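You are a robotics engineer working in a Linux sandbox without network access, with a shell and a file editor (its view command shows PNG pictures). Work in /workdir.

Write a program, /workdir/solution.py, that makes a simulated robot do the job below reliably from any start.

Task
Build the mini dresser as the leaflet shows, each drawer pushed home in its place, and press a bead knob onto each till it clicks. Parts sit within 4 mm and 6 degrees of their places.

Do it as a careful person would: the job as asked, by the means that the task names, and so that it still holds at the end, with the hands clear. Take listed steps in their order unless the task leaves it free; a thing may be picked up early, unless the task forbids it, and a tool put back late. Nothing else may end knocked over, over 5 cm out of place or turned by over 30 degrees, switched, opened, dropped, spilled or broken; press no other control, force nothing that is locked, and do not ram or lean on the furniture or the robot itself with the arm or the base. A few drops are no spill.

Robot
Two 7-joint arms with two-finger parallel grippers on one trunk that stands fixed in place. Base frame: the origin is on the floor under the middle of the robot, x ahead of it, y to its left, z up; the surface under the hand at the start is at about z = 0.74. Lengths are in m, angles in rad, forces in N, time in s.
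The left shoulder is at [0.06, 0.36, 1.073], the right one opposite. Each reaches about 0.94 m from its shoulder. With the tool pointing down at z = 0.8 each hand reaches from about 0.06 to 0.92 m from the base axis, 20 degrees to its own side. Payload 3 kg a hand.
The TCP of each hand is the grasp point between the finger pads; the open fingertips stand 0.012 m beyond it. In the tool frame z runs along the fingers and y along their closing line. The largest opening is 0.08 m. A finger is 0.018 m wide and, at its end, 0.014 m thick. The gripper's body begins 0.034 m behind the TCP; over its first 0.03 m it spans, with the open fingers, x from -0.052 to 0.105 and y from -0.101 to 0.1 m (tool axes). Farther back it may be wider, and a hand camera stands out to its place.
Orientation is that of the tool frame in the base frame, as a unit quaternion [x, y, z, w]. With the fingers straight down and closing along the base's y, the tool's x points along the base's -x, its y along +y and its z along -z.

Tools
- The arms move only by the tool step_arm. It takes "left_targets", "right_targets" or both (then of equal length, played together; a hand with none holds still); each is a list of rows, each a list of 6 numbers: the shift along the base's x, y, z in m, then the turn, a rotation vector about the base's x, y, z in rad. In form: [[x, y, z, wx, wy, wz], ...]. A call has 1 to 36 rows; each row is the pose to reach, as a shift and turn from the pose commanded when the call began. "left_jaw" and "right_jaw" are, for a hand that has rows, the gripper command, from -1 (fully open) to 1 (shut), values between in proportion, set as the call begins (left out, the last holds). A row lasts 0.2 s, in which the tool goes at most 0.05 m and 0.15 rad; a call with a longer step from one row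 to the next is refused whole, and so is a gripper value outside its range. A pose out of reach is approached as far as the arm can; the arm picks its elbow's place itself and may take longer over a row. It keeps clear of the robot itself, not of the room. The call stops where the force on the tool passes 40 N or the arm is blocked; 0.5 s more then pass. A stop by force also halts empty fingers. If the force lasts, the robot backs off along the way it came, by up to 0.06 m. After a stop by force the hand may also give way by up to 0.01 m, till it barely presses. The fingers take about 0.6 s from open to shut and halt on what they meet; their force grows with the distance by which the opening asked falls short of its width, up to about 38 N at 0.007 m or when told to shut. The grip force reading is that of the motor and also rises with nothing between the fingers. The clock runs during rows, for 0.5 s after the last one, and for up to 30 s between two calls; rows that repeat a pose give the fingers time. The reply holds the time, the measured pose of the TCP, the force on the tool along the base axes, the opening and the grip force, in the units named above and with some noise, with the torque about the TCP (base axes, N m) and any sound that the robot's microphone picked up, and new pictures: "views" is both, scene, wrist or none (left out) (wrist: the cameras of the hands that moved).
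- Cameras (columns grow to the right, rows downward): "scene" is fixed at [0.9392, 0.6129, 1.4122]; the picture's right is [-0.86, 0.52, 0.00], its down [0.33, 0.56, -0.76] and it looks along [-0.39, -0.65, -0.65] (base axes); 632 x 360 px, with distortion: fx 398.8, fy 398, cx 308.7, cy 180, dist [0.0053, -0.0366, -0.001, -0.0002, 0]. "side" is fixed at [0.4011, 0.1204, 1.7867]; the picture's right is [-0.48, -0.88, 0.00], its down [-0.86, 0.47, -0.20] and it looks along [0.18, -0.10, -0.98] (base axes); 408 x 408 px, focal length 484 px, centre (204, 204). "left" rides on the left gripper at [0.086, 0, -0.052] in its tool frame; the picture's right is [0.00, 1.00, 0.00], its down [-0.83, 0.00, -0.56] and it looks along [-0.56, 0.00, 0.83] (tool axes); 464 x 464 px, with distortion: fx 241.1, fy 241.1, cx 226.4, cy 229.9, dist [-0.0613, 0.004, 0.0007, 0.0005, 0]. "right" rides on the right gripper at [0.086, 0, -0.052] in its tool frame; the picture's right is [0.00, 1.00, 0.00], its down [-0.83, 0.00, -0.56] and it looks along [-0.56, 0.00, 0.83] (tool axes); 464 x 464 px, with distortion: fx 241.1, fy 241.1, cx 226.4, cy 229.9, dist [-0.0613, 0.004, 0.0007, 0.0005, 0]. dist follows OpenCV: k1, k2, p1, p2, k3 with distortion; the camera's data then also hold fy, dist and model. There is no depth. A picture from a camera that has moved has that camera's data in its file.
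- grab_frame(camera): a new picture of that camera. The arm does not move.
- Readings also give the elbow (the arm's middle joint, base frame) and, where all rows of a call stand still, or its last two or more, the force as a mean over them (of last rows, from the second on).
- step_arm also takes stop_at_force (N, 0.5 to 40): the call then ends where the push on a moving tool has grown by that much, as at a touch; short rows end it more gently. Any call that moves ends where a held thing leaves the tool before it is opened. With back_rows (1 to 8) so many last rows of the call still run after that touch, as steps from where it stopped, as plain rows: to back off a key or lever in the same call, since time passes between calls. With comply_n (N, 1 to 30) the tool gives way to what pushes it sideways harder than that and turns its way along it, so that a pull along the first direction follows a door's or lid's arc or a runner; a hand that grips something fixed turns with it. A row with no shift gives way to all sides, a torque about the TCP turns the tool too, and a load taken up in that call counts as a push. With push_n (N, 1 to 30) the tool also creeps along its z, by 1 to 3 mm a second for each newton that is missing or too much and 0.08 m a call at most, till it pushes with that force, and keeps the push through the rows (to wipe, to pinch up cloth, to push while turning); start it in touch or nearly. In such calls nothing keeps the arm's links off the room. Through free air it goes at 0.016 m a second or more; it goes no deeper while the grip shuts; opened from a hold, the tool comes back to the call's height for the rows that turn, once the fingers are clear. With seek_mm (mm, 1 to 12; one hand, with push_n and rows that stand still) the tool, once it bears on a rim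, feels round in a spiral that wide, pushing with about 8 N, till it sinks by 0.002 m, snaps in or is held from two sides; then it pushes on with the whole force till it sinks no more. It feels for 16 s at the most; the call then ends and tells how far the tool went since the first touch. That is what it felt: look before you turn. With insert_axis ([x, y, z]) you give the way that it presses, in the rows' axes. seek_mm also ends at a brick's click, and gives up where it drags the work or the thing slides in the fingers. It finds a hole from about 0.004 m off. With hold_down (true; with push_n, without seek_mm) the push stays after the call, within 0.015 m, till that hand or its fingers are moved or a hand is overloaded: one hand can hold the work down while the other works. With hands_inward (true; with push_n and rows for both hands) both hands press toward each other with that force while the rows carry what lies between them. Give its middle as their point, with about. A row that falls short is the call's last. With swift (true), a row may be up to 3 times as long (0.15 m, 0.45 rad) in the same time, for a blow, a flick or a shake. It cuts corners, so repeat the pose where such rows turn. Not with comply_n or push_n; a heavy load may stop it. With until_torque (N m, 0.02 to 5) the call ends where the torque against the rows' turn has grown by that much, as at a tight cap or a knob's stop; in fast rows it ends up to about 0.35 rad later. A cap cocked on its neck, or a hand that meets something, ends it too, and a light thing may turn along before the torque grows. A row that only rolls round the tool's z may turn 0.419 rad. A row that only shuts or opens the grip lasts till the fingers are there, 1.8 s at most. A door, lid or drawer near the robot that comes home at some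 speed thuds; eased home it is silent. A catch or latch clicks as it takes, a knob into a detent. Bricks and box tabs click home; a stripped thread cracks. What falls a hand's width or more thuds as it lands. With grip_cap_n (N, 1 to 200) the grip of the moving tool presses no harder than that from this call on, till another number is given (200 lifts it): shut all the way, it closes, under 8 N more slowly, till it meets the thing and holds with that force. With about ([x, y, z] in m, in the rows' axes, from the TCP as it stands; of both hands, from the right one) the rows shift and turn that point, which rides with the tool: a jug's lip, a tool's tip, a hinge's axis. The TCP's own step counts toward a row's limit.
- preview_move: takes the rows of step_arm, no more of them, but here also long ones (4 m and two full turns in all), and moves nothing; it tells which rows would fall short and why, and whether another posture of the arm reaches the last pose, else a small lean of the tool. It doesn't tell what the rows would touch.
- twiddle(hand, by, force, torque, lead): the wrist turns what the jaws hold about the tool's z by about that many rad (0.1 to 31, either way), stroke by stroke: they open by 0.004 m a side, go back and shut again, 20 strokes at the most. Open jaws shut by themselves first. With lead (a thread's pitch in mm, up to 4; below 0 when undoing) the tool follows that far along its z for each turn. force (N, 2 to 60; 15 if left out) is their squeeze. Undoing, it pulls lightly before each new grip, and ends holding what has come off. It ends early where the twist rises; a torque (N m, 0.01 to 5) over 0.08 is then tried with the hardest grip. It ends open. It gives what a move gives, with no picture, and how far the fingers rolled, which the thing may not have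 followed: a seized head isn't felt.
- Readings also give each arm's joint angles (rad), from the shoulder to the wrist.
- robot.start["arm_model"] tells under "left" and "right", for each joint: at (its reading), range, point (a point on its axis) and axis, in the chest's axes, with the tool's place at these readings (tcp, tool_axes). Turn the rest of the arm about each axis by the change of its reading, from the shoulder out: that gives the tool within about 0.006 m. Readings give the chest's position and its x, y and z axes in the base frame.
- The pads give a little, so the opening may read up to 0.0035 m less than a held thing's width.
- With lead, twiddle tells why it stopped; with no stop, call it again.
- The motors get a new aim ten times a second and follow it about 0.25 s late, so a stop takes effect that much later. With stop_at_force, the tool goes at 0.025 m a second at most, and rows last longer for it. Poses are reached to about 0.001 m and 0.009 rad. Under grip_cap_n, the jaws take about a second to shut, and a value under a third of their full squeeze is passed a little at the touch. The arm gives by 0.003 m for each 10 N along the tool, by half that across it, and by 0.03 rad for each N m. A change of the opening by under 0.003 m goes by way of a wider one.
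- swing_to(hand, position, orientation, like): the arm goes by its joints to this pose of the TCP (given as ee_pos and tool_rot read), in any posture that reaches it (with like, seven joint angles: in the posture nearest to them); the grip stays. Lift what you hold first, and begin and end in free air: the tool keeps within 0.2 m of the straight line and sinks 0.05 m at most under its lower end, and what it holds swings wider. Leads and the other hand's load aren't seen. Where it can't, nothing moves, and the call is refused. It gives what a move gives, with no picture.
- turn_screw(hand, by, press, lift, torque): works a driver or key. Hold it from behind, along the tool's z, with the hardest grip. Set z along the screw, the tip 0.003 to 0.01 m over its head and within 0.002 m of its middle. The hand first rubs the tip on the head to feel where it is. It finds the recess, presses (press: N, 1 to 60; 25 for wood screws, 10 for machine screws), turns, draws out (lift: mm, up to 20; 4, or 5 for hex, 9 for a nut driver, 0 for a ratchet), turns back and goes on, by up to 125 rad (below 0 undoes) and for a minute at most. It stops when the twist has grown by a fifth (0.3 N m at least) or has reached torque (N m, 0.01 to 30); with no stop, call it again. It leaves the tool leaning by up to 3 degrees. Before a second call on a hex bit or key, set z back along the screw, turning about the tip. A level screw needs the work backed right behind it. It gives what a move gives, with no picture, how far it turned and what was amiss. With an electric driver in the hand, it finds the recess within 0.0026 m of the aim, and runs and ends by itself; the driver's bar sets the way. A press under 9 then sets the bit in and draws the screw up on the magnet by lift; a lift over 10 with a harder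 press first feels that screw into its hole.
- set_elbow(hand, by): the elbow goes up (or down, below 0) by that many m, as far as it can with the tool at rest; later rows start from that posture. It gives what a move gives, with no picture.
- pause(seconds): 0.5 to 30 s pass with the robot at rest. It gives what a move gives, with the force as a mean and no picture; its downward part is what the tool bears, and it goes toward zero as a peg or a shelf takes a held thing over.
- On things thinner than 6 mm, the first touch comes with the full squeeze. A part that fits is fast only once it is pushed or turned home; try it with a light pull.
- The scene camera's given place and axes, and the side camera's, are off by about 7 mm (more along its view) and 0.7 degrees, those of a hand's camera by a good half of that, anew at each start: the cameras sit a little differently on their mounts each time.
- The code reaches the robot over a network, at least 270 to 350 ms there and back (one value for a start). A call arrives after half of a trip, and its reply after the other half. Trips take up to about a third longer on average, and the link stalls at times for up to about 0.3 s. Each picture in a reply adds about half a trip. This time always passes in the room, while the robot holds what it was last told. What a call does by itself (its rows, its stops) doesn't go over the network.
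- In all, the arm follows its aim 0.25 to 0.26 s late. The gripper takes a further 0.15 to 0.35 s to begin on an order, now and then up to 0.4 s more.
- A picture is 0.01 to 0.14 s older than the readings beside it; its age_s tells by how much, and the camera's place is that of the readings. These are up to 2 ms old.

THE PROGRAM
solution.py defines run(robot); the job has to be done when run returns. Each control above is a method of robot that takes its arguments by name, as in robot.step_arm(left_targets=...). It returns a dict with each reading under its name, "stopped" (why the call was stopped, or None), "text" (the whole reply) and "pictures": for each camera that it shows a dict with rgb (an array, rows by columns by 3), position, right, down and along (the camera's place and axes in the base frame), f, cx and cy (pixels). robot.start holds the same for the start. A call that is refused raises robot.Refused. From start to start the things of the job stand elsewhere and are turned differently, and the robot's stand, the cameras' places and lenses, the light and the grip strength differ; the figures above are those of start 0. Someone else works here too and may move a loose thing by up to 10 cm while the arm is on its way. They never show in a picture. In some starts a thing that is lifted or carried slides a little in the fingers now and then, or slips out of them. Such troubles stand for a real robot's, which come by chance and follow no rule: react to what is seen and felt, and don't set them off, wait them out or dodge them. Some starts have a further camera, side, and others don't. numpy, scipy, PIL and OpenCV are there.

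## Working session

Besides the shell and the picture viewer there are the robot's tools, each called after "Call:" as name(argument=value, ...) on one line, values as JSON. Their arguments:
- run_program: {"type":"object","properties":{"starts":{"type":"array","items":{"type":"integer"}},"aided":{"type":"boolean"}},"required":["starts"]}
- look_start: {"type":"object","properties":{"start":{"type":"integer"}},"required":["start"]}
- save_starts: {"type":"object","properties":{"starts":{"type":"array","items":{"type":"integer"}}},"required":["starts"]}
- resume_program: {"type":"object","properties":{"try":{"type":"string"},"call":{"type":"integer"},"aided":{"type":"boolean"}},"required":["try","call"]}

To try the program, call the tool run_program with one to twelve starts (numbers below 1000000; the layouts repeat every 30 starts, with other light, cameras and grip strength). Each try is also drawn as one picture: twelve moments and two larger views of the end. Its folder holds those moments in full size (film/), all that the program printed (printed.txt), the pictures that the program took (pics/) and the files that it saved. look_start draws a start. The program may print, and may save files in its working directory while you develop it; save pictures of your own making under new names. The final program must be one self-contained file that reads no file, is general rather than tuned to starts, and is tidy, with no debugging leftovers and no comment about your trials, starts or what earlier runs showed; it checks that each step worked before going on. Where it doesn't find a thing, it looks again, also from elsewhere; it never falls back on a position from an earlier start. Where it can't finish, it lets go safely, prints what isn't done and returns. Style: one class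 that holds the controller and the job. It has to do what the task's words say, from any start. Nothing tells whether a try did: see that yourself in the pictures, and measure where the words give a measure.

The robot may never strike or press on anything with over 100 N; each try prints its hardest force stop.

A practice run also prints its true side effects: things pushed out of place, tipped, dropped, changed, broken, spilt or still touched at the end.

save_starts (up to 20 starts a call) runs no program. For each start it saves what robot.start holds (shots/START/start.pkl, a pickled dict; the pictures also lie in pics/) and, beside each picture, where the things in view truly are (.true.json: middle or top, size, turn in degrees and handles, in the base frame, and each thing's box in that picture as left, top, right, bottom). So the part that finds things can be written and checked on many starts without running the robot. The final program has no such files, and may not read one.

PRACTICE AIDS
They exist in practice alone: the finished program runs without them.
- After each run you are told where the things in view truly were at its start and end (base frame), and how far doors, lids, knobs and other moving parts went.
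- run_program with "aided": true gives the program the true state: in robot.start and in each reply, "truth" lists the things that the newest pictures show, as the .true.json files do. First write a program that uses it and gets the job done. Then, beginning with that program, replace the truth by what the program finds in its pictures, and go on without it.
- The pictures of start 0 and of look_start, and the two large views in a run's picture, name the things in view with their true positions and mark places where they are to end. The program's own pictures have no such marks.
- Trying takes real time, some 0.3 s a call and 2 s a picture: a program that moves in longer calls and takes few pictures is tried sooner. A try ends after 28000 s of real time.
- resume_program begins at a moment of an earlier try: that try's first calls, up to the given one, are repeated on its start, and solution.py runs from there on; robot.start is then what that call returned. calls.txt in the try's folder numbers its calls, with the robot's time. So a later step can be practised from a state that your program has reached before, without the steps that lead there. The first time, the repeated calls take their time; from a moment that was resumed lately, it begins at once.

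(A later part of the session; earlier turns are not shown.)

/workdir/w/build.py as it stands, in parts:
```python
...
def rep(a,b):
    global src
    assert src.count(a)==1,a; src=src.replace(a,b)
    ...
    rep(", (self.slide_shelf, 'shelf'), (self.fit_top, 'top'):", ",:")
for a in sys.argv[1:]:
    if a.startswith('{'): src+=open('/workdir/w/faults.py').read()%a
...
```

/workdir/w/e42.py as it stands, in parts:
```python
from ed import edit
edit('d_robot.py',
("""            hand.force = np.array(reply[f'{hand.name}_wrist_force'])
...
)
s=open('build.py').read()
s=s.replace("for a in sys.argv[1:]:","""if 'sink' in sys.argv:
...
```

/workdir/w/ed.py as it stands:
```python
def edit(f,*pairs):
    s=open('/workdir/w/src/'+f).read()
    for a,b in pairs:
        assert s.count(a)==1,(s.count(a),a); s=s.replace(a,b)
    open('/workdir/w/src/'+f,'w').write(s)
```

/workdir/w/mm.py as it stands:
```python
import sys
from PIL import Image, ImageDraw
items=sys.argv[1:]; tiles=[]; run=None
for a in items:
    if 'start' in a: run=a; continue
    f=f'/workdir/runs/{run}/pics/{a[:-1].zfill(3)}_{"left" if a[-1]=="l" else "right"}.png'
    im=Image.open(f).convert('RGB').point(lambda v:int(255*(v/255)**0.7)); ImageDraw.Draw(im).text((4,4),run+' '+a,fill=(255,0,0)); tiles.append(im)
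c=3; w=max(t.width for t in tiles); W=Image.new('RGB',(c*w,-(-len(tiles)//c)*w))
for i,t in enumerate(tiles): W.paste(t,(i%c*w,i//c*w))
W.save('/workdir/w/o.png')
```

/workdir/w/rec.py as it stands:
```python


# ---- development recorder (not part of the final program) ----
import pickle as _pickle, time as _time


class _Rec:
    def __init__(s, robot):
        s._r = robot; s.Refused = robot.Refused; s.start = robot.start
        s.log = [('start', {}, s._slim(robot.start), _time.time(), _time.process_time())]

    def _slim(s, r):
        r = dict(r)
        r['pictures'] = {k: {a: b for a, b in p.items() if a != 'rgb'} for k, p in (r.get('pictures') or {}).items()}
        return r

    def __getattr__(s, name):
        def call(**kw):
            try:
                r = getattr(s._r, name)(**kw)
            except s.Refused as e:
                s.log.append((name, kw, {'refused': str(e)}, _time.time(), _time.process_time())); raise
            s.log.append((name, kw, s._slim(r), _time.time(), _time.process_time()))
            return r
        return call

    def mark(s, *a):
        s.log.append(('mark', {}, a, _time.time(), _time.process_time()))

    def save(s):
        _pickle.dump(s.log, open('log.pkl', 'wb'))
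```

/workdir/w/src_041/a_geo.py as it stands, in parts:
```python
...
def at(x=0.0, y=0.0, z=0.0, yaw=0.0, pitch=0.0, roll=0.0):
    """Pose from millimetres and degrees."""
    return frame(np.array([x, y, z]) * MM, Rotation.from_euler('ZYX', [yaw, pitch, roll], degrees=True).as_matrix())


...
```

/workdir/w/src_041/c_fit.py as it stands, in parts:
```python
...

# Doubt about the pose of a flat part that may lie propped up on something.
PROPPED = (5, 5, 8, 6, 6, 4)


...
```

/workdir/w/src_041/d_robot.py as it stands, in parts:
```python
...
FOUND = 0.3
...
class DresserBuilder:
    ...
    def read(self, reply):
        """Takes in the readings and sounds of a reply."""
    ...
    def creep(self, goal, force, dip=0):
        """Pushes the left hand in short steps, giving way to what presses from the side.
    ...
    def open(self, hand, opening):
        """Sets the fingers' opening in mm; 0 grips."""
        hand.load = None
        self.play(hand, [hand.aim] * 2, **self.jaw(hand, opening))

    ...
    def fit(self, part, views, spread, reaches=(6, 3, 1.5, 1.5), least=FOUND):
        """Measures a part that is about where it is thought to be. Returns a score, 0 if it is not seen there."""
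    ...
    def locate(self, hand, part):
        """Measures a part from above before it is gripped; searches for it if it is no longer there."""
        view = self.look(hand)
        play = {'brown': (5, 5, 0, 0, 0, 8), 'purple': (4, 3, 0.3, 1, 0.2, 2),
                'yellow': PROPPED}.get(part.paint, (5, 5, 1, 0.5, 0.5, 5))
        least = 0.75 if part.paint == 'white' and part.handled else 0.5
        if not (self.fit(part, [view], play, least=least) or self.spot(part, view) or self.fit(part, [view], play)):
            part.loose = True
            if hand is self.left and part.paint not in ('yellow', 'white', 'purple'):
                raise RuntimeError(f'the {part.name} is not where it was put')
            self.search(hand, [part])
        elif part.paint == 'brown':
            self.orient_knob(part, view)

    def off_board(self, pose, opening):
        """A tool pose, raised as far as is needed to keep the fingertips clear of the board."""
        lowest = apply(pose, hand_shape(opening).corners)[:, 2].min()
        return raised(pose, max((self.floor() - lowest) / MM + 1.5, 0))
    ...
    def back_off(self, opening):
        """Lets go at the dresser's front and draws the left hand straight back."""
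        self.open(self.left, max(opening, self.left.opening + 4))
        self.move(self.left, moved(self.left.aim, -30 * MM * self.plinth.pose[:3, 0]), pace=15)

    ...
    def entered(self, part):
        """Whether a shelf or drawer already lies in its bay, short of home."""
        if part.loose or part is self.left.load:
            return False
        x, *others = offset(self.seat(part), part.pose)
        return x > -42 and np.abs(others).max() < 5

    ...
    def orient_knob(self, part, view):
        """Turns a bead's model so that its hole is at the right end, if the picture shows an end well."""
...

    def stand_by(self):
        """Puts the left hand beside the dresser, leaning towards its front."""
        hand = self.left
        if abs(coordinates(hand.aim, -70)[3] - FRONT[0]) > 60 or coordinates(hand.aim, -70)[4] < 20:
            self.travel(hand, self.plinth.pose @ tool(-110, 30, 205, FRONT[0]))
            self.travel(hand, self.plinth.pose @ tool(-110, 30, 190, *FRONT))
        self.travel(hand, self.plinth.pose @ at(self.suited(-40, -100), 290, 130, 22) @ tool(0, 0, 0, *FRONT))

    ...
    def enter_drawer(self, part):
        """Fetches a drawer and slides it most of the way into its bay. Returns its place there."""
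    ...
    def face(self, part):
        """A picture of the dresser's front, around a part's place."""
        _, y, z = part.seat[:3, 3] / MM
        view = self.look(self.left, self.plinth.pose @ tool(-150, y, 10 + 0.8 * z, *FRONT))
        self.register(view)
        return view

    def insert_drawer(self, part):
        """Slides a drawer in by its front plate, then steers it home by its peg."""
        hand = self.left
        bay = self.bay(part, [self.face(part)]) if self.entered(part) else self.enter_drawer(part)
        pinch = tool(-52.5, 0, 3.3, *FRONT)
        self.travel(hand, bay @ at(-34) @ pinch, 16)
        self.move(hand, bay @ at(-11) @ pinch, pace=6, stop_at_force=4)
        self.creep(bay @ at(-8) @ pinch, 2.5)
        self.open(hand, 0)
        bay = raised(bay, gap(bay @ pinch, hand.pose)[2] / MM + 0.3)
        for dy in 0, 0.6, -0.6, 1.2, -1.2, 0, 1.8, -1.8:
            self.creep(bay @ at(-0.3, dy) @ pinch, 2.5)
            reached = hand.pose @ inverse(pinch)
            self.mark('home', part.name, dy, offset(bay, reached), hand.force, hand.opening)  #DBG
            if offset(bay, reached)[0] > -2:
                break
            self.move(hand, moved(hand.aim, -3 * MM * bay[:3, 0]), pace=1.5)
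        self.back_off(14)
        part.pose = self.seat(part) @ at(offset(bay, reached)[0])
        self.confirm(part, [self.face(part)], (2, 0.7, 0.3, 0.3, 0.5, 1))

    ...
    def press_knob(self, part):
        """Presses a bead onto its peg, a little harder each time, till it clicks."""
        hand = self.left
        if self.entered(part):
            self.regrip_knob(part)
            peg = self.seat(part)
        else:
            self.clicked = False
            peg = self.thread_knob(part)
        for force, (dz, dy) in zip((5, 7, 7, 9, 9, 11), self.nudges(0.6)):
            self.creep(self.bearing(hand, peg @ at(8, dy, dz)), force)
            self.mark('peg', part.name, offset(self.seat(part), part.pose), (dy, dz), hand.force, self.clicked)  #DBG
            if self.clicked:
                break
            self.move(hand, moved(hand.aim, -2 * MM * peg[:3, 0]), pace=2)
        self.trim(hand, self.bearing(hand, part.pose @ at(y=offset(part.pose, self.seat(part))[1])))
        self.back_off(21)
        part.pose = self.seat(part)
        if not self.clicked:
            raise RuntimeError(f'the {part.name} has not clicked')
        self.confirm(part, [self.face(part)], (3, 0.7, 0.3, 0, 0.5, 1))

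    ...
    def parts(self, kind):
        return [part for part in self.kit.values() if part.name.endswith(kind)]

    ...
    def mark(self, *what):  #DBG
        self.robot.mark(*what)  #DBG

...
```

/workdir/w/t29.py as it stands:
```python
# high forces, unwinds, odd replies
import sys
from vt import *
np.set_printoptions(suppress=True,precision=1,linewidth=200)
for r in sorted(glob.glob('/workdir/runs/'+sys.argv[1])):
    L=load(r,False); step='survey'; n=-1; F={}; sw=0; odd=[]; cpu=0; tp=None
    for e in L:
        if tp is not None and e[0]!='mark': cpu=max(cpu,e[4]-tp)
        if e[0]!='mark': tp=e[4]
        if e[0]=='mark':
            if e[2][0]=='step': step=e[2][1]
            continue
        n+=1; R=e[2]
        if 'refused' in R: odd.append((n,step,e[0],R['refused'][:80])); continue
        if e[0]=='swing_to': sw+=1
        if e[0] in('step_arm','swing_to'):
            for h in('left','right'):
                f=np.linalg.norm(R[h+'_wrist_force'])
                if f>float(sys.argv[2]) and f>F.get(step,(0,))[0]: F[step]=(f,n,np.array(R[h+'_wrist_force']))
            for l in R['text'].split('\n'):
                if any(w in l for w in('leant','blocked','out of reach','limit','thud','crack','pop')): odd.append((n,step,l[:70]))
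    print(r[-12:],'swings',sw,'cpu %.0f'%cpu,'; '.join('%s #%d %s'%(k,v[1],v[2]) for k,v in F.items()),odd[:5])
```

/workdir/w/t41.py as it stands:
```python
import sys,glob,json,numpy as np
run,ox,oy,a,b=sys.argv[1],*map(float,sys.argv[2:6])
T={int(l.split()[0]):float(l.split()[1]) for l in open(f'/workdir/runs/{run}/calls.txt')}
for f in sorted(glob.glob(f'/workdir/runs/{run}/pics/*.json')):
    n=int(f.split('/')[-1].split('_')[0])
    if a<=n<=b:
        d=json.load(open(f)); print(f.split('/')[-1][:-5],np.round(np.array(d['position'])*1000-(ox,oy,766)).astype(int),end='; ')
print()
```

View /workdir/w/o.png

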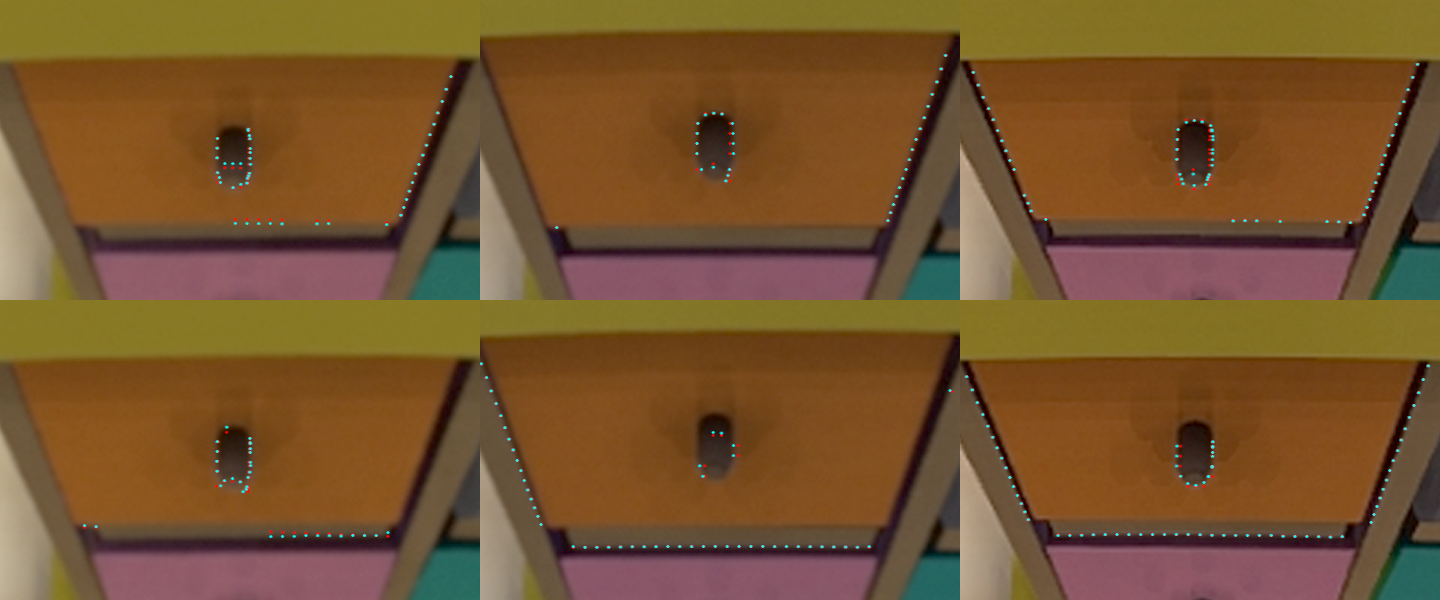

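```bash
cd /workdir/w && cat > e43.py <<'E'
from ed import edit
edit('c_fit.py',("""# Doubt about the pose of a flat part that may lie propped up on something.
PROPPED = (5, 5, 8, 6, 6, 4)
""","""# Doubt about the pose of a part that lies level, and of a flat one that may lie propped up on something.
LEVEL = (5, 5, 1, 0.5, 0.5, 5)
PROPPED = (5, 5, 8, 6, 6, 4)
"""))
edit('d_robot.py',
("""        play = {'brown': (5, 5, 0, 0, 0, 8), 'purple': (4, 3, 0.3, 1, 0.2, 2),
                'yellow': PROPPED}.get(part.paint, (5, 5, 1, 0.5, 0.5, 5))
""","""        play = {'brown': (5, 5, 0, 0, 0, 8), 'purple': (4, 3, 0.3, 1, 0.2, 2), 'yellow': PROPPED}.get(part.paint, LEVEL)
"""),
("""            self.orient_knob(part, view)

""","""            self.orient_knob(part, view)
        elif part.name.endswith('drawer'):
            self.orient_drawer(part, view)

"""),
("""    def stand_by(self):
""","""    def orient_drawer(self, part, view):
        \"\"\"Turns a drawer's model end for end if it fits the picture better that way.\"\"\"
        score = self.fit(part, [view], LEVEL)
        before, part.pose = part.pose, part.pose @ at(x=8, yaw=180)
        if not self.fit(part, [view], LEVEL, least=max(score, FOUND) + 0.02):
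            part.pose = before
        else: self.mark('turned', part.name, score)  #DBG

    def stand_by(self):
"""),
("""        bay = self.bay(part, [self.face(part)]) if self.entered(part) else self.enter_drawer(part)
        pinch""","""        if self.entered(part):
            bay, depth = self.bay(part, [self.face(part)]), -0.3
        else:
            bay, depth = self.enter_drawer(part), -8
        pinch"""),
("self.creep(bay @ at(-8) @ pinch, 2.5)","self.creep(bay @ at(depth) @ pinch, 2.5)"))
E
python e43.py; cd ../runs; python ../w/t41.py 043_start288 635 45 310 400; python ../w/t41.py 043_start292 535 45 310 400;  python ../w/t41.py 042_start281 735 95 330 420
```

```text
315_left [-88   0 219]; 316_right [-174 -326  220]; 323_right [-153 -240  242]; 325_right [-111 -334  166]; 328_right [-198 -244  133]; 346_left [-161   -2  166]; 356_left [-121   28  124]; 364_right [-266    1  239]; 368_right [-239   -3  132]; 385_left [-162    0  167]; 394_left [-121   30  124]; 
317_left [-85  -2 220]; 318_right [-111 -342  242]; 325_right [-153 -240  241]; 328_right [-186 -245  142]; 331_right [-207 -285  157]; 349_left [-161   -1  168]; 359_left [-121   30  124]; 368_right [-265   -1  240]; 371_right [-228    0  141]; 389_left [-164    0  168]; 398_left [-122   29  122]; 
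330_right [-204 -245  123]; 349_left [-161    0  168]; 357_left [-119   29  121]; 366_right [-267   -1  239]; 369_right [-247   -1  124]; 387_left [-162    0  167]; 396_left [-120   30  124]; 
```

```bash
cd /workdir/runs; python ../w/mm.py 043_start288 356l 043_start292 359l 042_start281 357l 043_start288 394l 043_start292 398l 042_start278 524l
```

```text
(no output)
```

View /workdir/w/o.png

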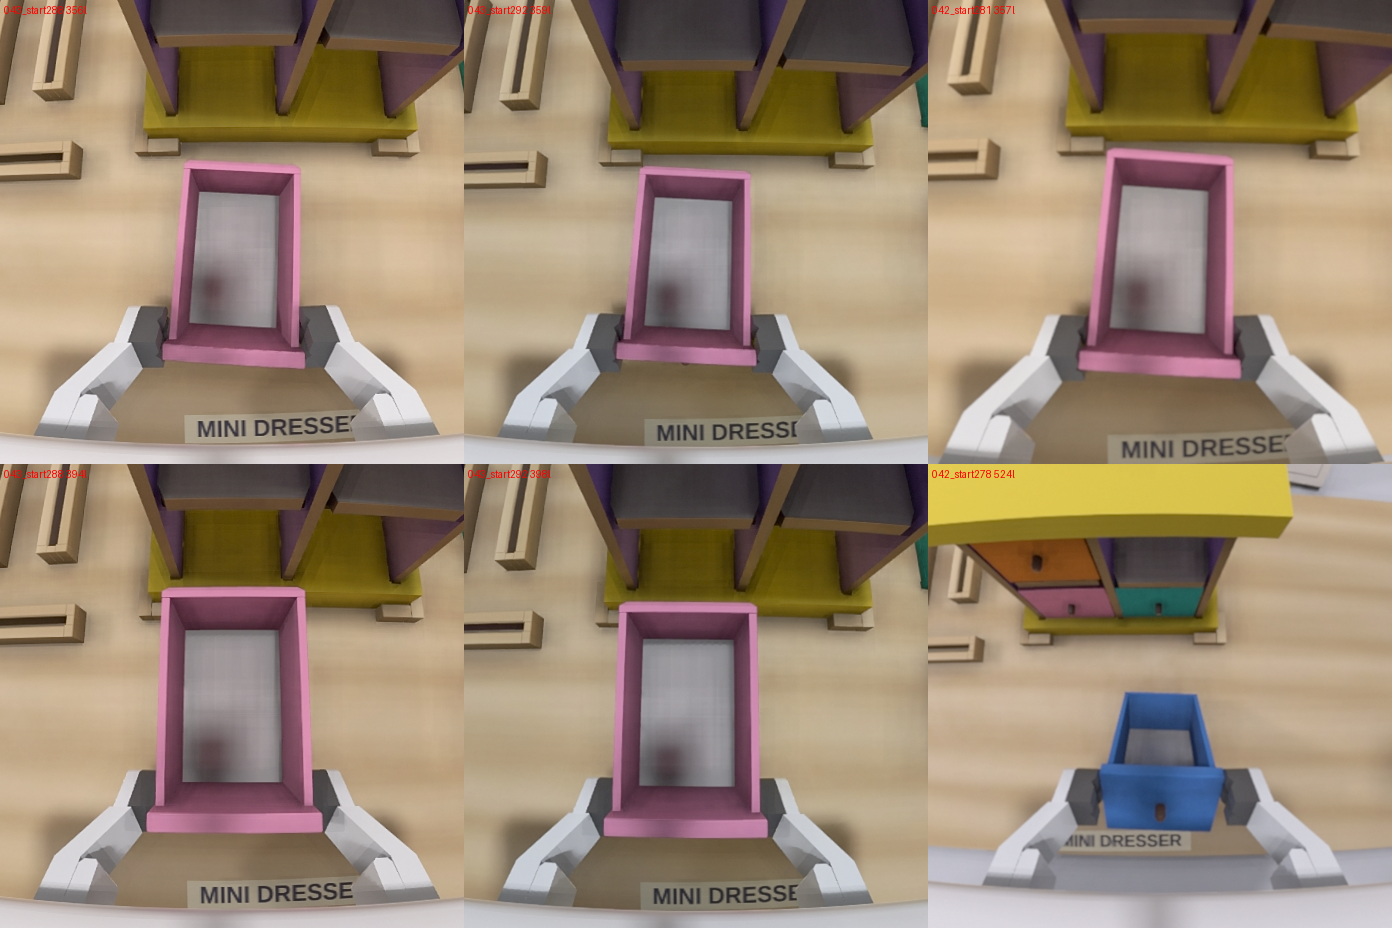

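```bash
cd /workdir/w && python - <<'E'
s=open('build.py').read()
s=s.replace("for a in sys.argv[1:]:",'''if 'drawers' in sys.argv:
    rep("        for part in 2 * self.parts('drawer'):\\n","        for part in self.parts('drawer')[:3]: part.pose = part.pose @ at(x=8, yaw=180)\\n        for part in 2 * self.parts('drawer'):\\n")
    rep("        elif part.name.endswith('drawer'):\\n","        elif part.name.endswith('drawer') and (part.handled or part.paint != 'pink'):\\n")
    rep("        for dy in 0, 0.6, -0.6, 1.2,","        if depth < -1:\\n            self.creep(bay @ at({'pink': -4, 'teal': 1, 'orange': 0.5, 'blue': -8}[part.paint]) @ pinch, 2.5); self.back_off(14); self.open(hand, 0); raise RuntimeError('test stop')\\n        for dy in 0, 0.6, -0.6, 1.2,")
    rep("        for part, drawer in 2 * list(zip","        for part, drawer in 0 * list(zip")
for a in sys.argv[1:]:''')
open('build.py','w').write(s)
E
python build.py && OMP_NUM_THREADS=1 python fast.py 2 8 2>&1 | grep -v "^   " ; python build.py drawers
```

```text
1585 lines
numpy/_core/fromnumeric.py:3860: RuntimeWarning: Mean of empty slice.
  return _methods._mean(a, axis=axis, dtype=dtype,
numpy/_core/_methods.py:136: RuntimeWarning: invalid value encountered in divide
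  ret = um.true_divide(
== 2 ((535, 45), (-197, 80, 87))
The dresser is built.
  calls 503 rows 2476 pics 83 swings 0
== 8 ((735, 95), (-151, 93, -87))
The dresser is built.
  calls 501 rows 2428 pics 83 swings 0
1588 lines
```

Call:
run_program(starts=[284,286,272,281])

```text
start 284: the program ran to its end; ended at 981 s after 608 calls; force stops 0; side effects: none; picture: runs/044_start284/film.png
truly, at the start (base frame, m): side panel middle [0.61, 0.232, 0.805], turned 0.0 degrees; middle panel middle [0.61, 0.185, 0.805], turned 0.0 degrees; side panel middle [0.61, 0.138, 0.805], turned -180.0 degrees; wide panel middle [0.52, 0.185, 0.805], turned -90.0 degrees; card shelf middle [0.6, 0.33, 0.759], turned -90.0 degrees; card shelf middle [0.475, 0.33, 0.759], turned -90.0 degrees; dresser top middle [0.422, 0.185, 0.761], turned -90.0 degrees; card drawer middle [0.468, -0.25, 0.769], turned -90.0 degrees; card drawer middle [0.593, -0.16, 0.769], turned -90.0 degrees; card drawer middle [0.468, -0.16, 0.769], turned -90.0 degrees; card drawer middle [0.593, -0.25, 0.769], turned -90.0 degrees; bead knob middle [0.612, -0.34, 0.756], turned -90.0 degrees; bead knob middle [0.552, -0.34, 0.756], turned -90.0 degrees; bead knob middle [0.492, -0.34, 0.756], turned -90.0 degrees; bead knob middle [0.432, -0.34, 0.756], turned -90.0 degrees; grooved plinth middle [0.585, -0.005, 0.757], turned -90.0 degrees
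truly, at the end (base frame, m): side panel middle [0.581, 0.054, 0.809], turned 0.0 degrees; middle panel middle [0.581, -0.004, 0.809], turned 0.0 degrees; side panel middle [0.581, -0.062, 0.809], turned -180.0 degrees; wide panel middle [0.628, -0.004, 0.809], turned -90.0 degrees; card shelf middle [0.583, 0.026, 0.812], turned -90.0 degrees; card shelf middle [0.584, -0.035, 0.812], turned 89.0 degrees; dresser top middle [0.587, -0.004, 0.872], turned -90.0 degrees; card drawer middle [0.578, 0.026, 0.787], turned -90.0 degrees; card drawer middle [0.579, -0.034, 0.787], turned -90.0 degrees; card drawer middle [0.579, 0.026, 0.836], turned -88.0 degrees; card drawer middle [0.578, -0.034, 0.836], turned -90.0 degrees; bead knob middle [0.612, -0.34, 0.756], turned -90.0 degrees; bead knob middle [0.552, -0.34, 0.756], turned -90.0 degrees; bead knob middle [0.492, -0.34, 0.756], turned -90.0 degrees; bead knob middle [0.432, -0.34, 0.756], turned -90.0 degrees; mini dresser board middle [0.515, -0.005, 0.75], turned -90.0 degrees
pink drawer: test stop
teal drawer: test stop
orange drawer: the fingers did not close on the orange drawer
orange drawer: test stop
blue drawer: test stop
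Not done: pink knob, teal knob, orange knob, blue knob

start 286: the program ran to its end; ended at 1063 s after 641 calls; force stops 0; side effects: none; picture: runs/044_start286/film.png
truly, at the start (base frame, m): side panel middle [0.61, 0.332, 0.805], turned 0.0 degrees; middle panel middle [0.61, 0.285, 0.805], turned 0.0 degrees; side panel middle [0.61, 0.238, 0.805], turned -180.0 degrees; wide panel middle [0.52, 0.285, 0.805], turned -90.0 degrees; card shelf middle [0.6, 0.43, 0.759], turned -90.0 degrees; card shelf middle [0.475, 0.43, 0.759], turned -90.0 degrees; dresser top middle [0.415, 0.246, 0.761], turned -129.0 degrees; card drawer middle [0.468, -0.15, 0.769], turned -90.0 degrees; card drawer middle [0.593, -0.06, 0.769], turned -90.0 degrees; card drawer middle [0.468, -0.06, 0.769], turned -90.0 degrees; card drawer middle [0.593, -0.15, 0.769], turned -90.0 degrees; bead knob middle [0.612, -0.24, 0.756], turned -90.0 degrees; bead knob middle [0.552, -0.24, 0.756], turned -90.0 degrees; bead knob middle [0.492, -0.24, 0.756], turned -90.0 degrees; bead knob middle [0.432, -0.24, 0.756], turned -90.0 degrees; mini dresser board middle [0.515, 0.095, 0.75], turned -90.0 degrees
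truly, at the end (base frame, m): side panel middle [0.581, 0.154, 0.809], turned 0.0 degrees; middle panel middle [0.581, 0.096, 0.809], turned 0.0 degrees; side panel middle [0.581, 0.038, 0.809], turned -180.0 degrees; wide panel middle [0.628, 0.095, 0.809], turned -90.0 degrees; card shelf middle [0.583, 0.126, 0.812], turned -90.0 degrees; card shelf middle [0.584, 0.066, 0.812], turned 90.0 degrees; dresser top middle [0.587, 0.096, 0.872], turned -90.0 degrees; card drawer middle [0.579, 0.126, 0.787], turned -90.0 degrees; card drawer middle [0.579, 0.065, 0.787], turned -90.0 degrees; card drawer middle [0.58, 0.126, 0.836], turned -90.0 degrees; card drawer middle [0.579, 0.064, 0.836], turned -90.0 degrees; bead knob middle [0.612, -0.24, 0.756], turned -90.0 degrees; bead knob middle [0.552, -0.24, 0.756], turned -90.0 degrees; bead knob middle [0.492, -0.24, 0.756], turned -90.0 degrees; bead knob middle [0.432, -0.24, 0.756], turned -90.0 degrees; mini dresser board middle [0.515, 0.095, 0.75], turned -90.0 degrees
pink drawer: the pink drawer lay where it could not be gripped
pink drawer: test stop
teal drawer: test stop
orange drawer: test stop
blue drawer: the blue drawer is not seen in the fingers
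blue drawer: test stop
Not done: pink knob, teal knob, orange knob, blue knob

start 272: the program ran to its end; ended at 1099 s after 652 calls; force stops 0; side effects: none; picture: runs/044_start272/film.png
truly, at the start (base frame, m): side panel middle [0.56, 0.282, 0.805], turned 0.0 degrees; middle panel middle [0.56, 0.235, 0.805], turned 0.0 degrees; side panel middle [0.56, 0.188, 0.805], turned -180.0 degrees; wide panel middle [0.47, 0.235, 0.805], turned -90.0 degrees; card shelf middle [0.55, 0.38, 0.759], turned -90.0 degrees; card shelf middle [0.425, 0.38, 0.759], turned -90.0 degrees; dresser top middle [0.338, 0.125, 0.761], turned 87.0 degrees; card drawer middle [0.418, -0.2, 0.769], turned -90.0 degrees; card drawer middle [0.543, -0.11, 0.769], turned -90.0 degrees; card drawer middle [0.418, -0.11, 0.769], turned -90.0 degrees; card drawer middle [0.543, -0.2, 0.769], turned -90.0 degrees; bead knob middle [0.562, -0.29, 0.756], turned -90.0 degrees; bead knob middle [0.502, -0.29, 0.756], turned -90.0 degrees; bead knob middle [0.442, -0.29, 0.756], turned -90.0 degrees; bead knob middle [0.382, -0.29, 0.756], turned -90.0 degrees; mini dresser leaflet middle [0.743, 0.083, 0.873], turned -87.0 degrees
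truly, at the end (base frame, m): side panel middle [0.53, 0.103, 0.809], turned 0.0 degrees; middle panel middle [0.531, 0.046, 0.809], turned 0.0 degrees; side panel middle [0.531, -0.012, 0.809], turned -180.0 degrees; wide panel middle [0.578, 0.046, 0.809], turned -90.0 degrees; card shelf middle [0.533, 0.076, 0.812], turned -90.0 degrees; card shelf middle [0.534, 0.015, 0.812], turned 90.0 degrees; dresser top middle [0.536, 0.046, 0.872], turned -90.0 degrees; card drawer middle [0.529, 0.076, 0.787], turned -89.0 degrees; card drawer middle [0.529, 0.015, 0.787], turned -90.0 degrees; card drawer middle [0.529, 0.076, 0.836], turned -90.0 degrees; card drawer middle [0.529, 0.017, 0.836], turned -89.0 degrees; bead knob middle [0.562, -0.29, 0.756], turned -90.0 degrees; bead knob middle [0.502, -0.29, 0.756], turned -90.0 degrees; bead knob middle [0.442, -0.29, 0.756], turned -90.0 degrees; bead knob middle [0.382, -0.29, 0.756], turned -90.0 degrees; mini dresser board middle [0.465, 0.045, 0.75], turned -90.0 degrees
left shelf: the left shelf slipped out of the fingers
pink drawer: the pink drawer lay where it could not be gripped
pink drawer: test stop
teal drawer: test stop
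orange drawer: test stop
blue drawer: test stop
Not done: pink knob, teal knob, orange knob, blue knob

start 281: the program ran to its end; ended at 1239 s after 749 calls; force stops 0; side effects: none; picture: runs/044_start281/film.png
truly, at the start (base frame, m): side panel middle [0.76, 0.332, 0.805], turned 0.0 degrees; middle panel middle [0.76, 0.285, 0.805], turned 0.0 degrees; side panel middle [0.76, 0.238, 0.805], turned -180.0 degrees; wide panel middle [0.67, 0.285, 0.805], turned -90.0 degrees; card shelf middle [0.75, 0.43, 0.759], turned -90.0 degrees; card shelf middle [0.625, 0.43, 0.759], turned -90.0 degrees; dresser top middle [0.545, 0.229, 0.761], turned 78.0 degrees; card drawer middle [0.618, -0.15, 0.769], turned -90.0 degrees; card drawer middle [0.743, -0.06, 0.769], turned -90.0 degrees; card drawer middle [0.618, -0.06, 0.769], turned -90.0 degrees; card drawer middle [0.743, -0.15, 0.769], turned -90.0 degrees; bead knob middle [0.762, -0.24, 0.756], turned -90.0 degrees; bead knob middle [0.702, -0.24, 0.756], turned -90.0 degrees; bead knob middle [0.642, -0.24, 0.756], turned -90.0 degrees; bead knob middle [0.582, -0.24, 0.756], turned -90.0 degrees; mini dresser board middle [0.665, 0.095, 0.75], turned -90.0 degrees
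truly, at the end (base frame, m): side panel middle [0.731, 0.153, 0.809], turned 0.0 degrees; middle panel middle [0.731, 0.095, 0.809], turned 0.0 degrees; side panel middle [0.731, 0.037, 0.809], turned -180.0 degrees; wide panel middle [0.778, 0.094, 0.809], turned -90.0 degrees; card shelf middle [0.733, 0.126, 0.812], turned -90.0 degrees; card shelf middle [0.734, 0.065, 0.812], turned -90.0 degrees; dresser top middle [0.737, 0.095, 0.872], turned -90.0 degrees; card drawer middle [0.729, 0.126, 0.787], turned -90.0 degrees; card drawer middle [0.729, 0.065, 0.787], turned -90.0 degrees; card drawer middle [0.73, 0.125, 0.836], turned -89.0 degrees; card drawer middle [0.73, 0.065, 0.836], turned -90.0 degrees; bead knob middle [0.762, -0.24, 0.756], turned -90.0 degrees; bead knob middle [0.702, -0.24, 0.756], turned -90.0 degrees; bead knob middle [0.642, -0.24, 0.756], turned -90.0 degrees; bead knob middle [0.582, -0.24, 0.756], turned -90.0 degrees; mini dresser board middle [0.665, 0.095, 0.75], turned -90.0 degrees
pink drawer: the pink drawer lay where it could not be gripped
pink drawer: test stop
teal drawer: test stop
orange drawer: test stop
blue drawer: test stop
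Not done: pink knob, teal knob, orange knob, blue knob
```

```bash
cd /workdir/w && python build.py final; for s in 284 286 272 281; do echo "== $s"; python lv.py 044_start$s drawer | grep -E "turned|  home|#[0-9]+ [0-9]+s" | cut -c1-110; done; python lv.py 044_start284 'orange drawer' -a -f | head -24 | cut -c1-160; python t29.py '044*' 9 | tail -8 | cut -c1-200
```

```text
1515 lines
== 284
   home pink drawer 0 [-0.1 0.1 -0.2 0.2 -0.1 0.1] [-0.5 1.0 -0.1] 3.70
   turned orange drawer 0.59
   turned teal drawer 0.64
   home teal drawer 0 [-0.3 0.1 -0.5 0.1 0.2 -0.2] [0.3 -0.1 -0.5] 3.70
   home orange drawer 0 [-0.2 -1.2 -0.4 0.0 0.1 -0.1] [-0.3 -0.7 0.0] 3.60
   home blue drawer 0 [-0.4 0.8 -0.4 -0.1 0.1 -0.0] [0.6 0.0 -0.2] 3.80
== 286
   turned pink drawer 0.58
   home pink drawer 0 [-0.4 0.0 0.0 0.1 -0.3 -0.1] [-0.2 0.0 0.2] 3.30
   turned orange drawer 0.68
   turned teal drawer 0.64
   home teal drawer 0 [0.3 0.4 -0.4 0.2 0.1 0.2] [0.1 0.3 -0.3] 3.60
   home orange drawer 0 [-0.6 0.2 -0.3 -0.0 0.0 -0.2] [0.0 -1.0 -0.7] 2.90
   home blue drawer 0 [-0.3 -0.8 -0.2 -0.1 -0.1 -0.1] [-0.9 -0.1 0.5] 3.00
== 272
   turned pink drawer 0.55
   home pink drawer 0 [-0.5 -0.7 -0.3 -0.0 0.0 0.1] [0.1 -0.8 1.1] 3.40
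   turned orange drawer 0.54
   turned teal drawer 0.62
   home teal drawer 0 [-0.0 -0.5 -0.3 0.1 0.0 -0.1] [0.0 0.2 0.5] 3.50
   home orange drawer 0 [-0.6 0.1 -0.4 0.2 0.1 0.0] [0.4 -0.7 -0.6] 3.30
   home blue drawer 0 [-0.3 0.7 -0.4 0.2 0.1 -0.0] [0.4 -0.2 -0.2] 3.50
== 281
   turned pink drawer 0.54
   home pink drawer 0 [-0.2 0.0 -0.4 0.0 0.1 0.3] [-0.6 -0.3 0.4] 3.40
   turned orange drawer 0.57
   turned teal drawer 0.62
   home teal drawer 0 [-0.2 0.6 -0.5 0.1 0.2 0.1] [0.7 -1.0 0.0] 3.30
   home orange drawer 0 [-0.2 -0.0 -0.4 0.3 0.1 0.3] [-0.6 0.4 0.1] 3.00
   home blue drawer 0 [0.3 0.6 -0.3 0.1 0.0 0.0] [-0.5 0.1 0.4] 3.10
#348 step orange drawer 0
  #349 568s l r10 [-57.7 289.4 128.7 -152.6 36.5 17.3] F [0.0 -0.9 -0.2] w13.7  
  #351 574s r r19 [-73.4 -155.8 84.2 90.1 -0.2 -9.9] F [-0.2 -1.0 -0.1] w26.0  
   fit orange drawer 0.56 v[60] at [-109.2 -155.0 4.2 -1.2 -0.5 -180.0] 
   fit orange drawer 0.59 v[60] at [-109.2 -154.9 4.2 -1.6 -0.5 -179.8] 
   fit orange drawer 0.74 v[60] at [-116.7 -154.4 3.3 -0.2 0.2 -0.2] 
   turned orange drawer 0.59
  #354 580s r r21 [-116.4 -153.8 73.8 -0.2 -10.3 -0.3] F [-0.3 -0.6 0.3] w76.3  
   fit orange drawer 0.76 v[61] at [-116.7 -155.4 3.1 -0.1 1.1 -0.4] 
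   fit orange drawer 0.75 v[61] at [-116.8 -155.4 3.2 -0.1 1.3 -0.4] 
   fit orange drawer 0.45 v[61] at [-108.7 -155.4 3.7 1.3 0.2 179.7] 
  #357 582s r r1 [-115.8 -154.6 53.1 -0.2 -11.4 0.0] F [-0.5 -0.6 0.3] w76.3  
  #358 584s r r9 [-115.9 -155.8 13.1 -0.5 -11.5 0.1] F [0.2 -0.1 0.0] w76.3  
  #359 586s r r6 [-117.2 -155.9 5.0 -0.5 -11.5 0.1] F [0.2 0.9 -0.6] w76.3  
  #360 588s r r2 [-117.3 -156.0 7.7 -0.4 -11.3 -0.2] F [-1.0 -0.1 -0.2] w76.3  
  #361 590s r r2 [-117.2 -156.0 7.7 -0.4 -11.3 -0.2] F [0.0 0.3 0.4] w51.6  
  #362 591s r r2 [-117.2 -155.7 19.3 -0.4 -11.4 -0.2] F [-0.1 -0.1 0.1] w51.6  
  #363 598s r r30 [-109.4 -235.6 19.6 159.3 7.7 0.2] F [-0.4 0.0 0.2] w51.6  
  #364 600s r r8 [-108.0 -245.4 20.1 179.8 9.8 -0.0] F [0.7 0.7 0.4] w51.6  
  #365 602s r r3 [-108.5 -244.4 12.2 179.9 9.8 -0.1] F [0.3 0.2 -0.5] w51.6  
  #366 604s r r6 [-107.6 -245.1 8.1 179.8 10.1 -0.0] F [0.1 -0.5 0.5] w51.6 stopped in row 6 (right hand): TOUCH 
  #367 606s r r2 [-108.9 -245.3 8.0 179.8 10.1 -0.0] F [0.2 0.1 0.0] w75.6  
  #368 608s r r4 [-109.2 -244.7 58.1 179.8 10.0 -0.0] F [0.2 0.1 -0.4] w75.6  
#448 step orange drawer 0
044_start272 swings 3 cpu 2 left panel #192 [1.4 2.5 8.6] []
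044_start281 swings 1 cpu 4 top #377 [-1.4  0.2  9.2] []
044_start284 swings 0 cpu 3  []
044_start286 swings 1 cpu 3  []Exception ignored on flushing sys.stdout:
BrokenPipeError: [Errno 32] Broken pipe
```

```bash
cd /workdir/w && python lv.py 044_start284 'orange drawer' -a -f 2>/dev/null | sed -n 24,52p | cut -c1-170
```

```text
#448 step orange drawer 0
  #449 731s l r12 [-54.2 290.6 131.1 -152.1 36.8 17.5] F [0.5 0.0 0.5] w13.6  
  #451 736s r r19 [-73.7 -245.1 85.2 89.7 0.0 -10.1] F [0.6 -0.3 0.2] w26.3  
   fit orange drawer 0.77 v[68] at [-109.2 -243.2 3.1 -1.0 -0.0 179.3] 
   fit orange drawer 0.80 v[68] at [-109.1 -243.3 3.2 -1.5 0.0 179.2] 
   fit orange drawer 0.55 v[68] at [-117.3 -243.8 4.1 -0.4 -0.5 -0.6] 
  #454 738s r r1 [-74.8 -243.9 66.3 89.0 0.7 -10.1] F [0.8 -0.2 0.9] w26.3  
  #455 741s r r9 [-75.0 -244.4 26.5 89.0 0.6 -10.0] F [0.2 -0.4 0.7] w26.3  
  #456 742s r r5 [-74.5 -243.8 20.0 88.9 1.1 -10.3] F [-0.2 0.0 0.0] w26.3  
  #457 744s r r2 [-75.0 -244.2 21.0 89.0 0.6 -10.0] F [0.2 0.2 0.1] w26.3  
  #458 745s r r2 [-74.9 -244.1 21.5 89.5 0.7 -10.0] F [0.1 -0.3 0.3] w0.0  
  #459 747s r r2 [-74.9 -244.1 21.5 89.5 0.7 -10.0] F [0.5 0.7 1.1] w26.1  
  #460 749s r r3 [-73.5 -244.8 82.3 89.5 0.7 -10.0] F [0.2 0.2 -0.7] w26.1  
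   setback orange drawer the fingers did not close on the orange drawer
#460 step orange drawer 1
  #462 754s r r21 [-109.9 -243.8 71.7 179.2 10.9 -0.2] F [0.5 -0.3 -0.1] w75.9  
   fit orange drawer 0.00 v[69] at [-105.6 -243.6 3.3 -1.4 -0.0 178.5] 
   spot orange drawer 0.72 v[69] at [-157.9 -278.7 3.0 0.0 0.0 169.5] 
   fit orange drawer 0.79 v[69] at [-158.0 -278.8 2.6 -0.6 0.4 169.6] 
   fit orange drawer 0.43 v[69] at [-165.4 -277.3 3.5 -0.3 0.2 -10.3] 
  #465 761s r r23 [-124.1 -285.3 84.8 79.6 -1.8 -10.4] F [-0.7 0.0 0.4] w25.3  
   fit orange drawer 0.78 v[70] at [-156.4 -277.9 3.1 -1.3 0.0 168.8] 
   fit orange drawer 0.77 v[70] at [-156.4 -277.9 3.2 -1.6 0.0 168.7] 
   fit orange drawer 0.60 v[70] at [-164.7 -277.0 4.4 -0.3 0.0 -10.7] 
  #468 763s r r1 [-122.9 -284.3 66.4 78.9 -1.0 -10.0] F [-0.7 0.1 0.3] w25.3  
  #469 766s r r9 [-122.8 -286.0 24.7 78.5 -1.0 -10.0] F [0.5 -0.3 0.2] w25.3  
  #470 767s r r4 [-122.6 -284.7 22.3 78.8 -0.7 -10.2] F [-0.2 -0.3 -0.3] w25.3  
  #471 768s r r2 [-122.5 -286.3 21.1 78.8 -0.7 -10.2] F [1.0 0.9 -0.3] w25.3  
  #472 770s r r2 [-122.4 -286.4 21.1 78.8 -1.2 -9.8] F [0.1 -0.4 -0.4] w5.4  
```

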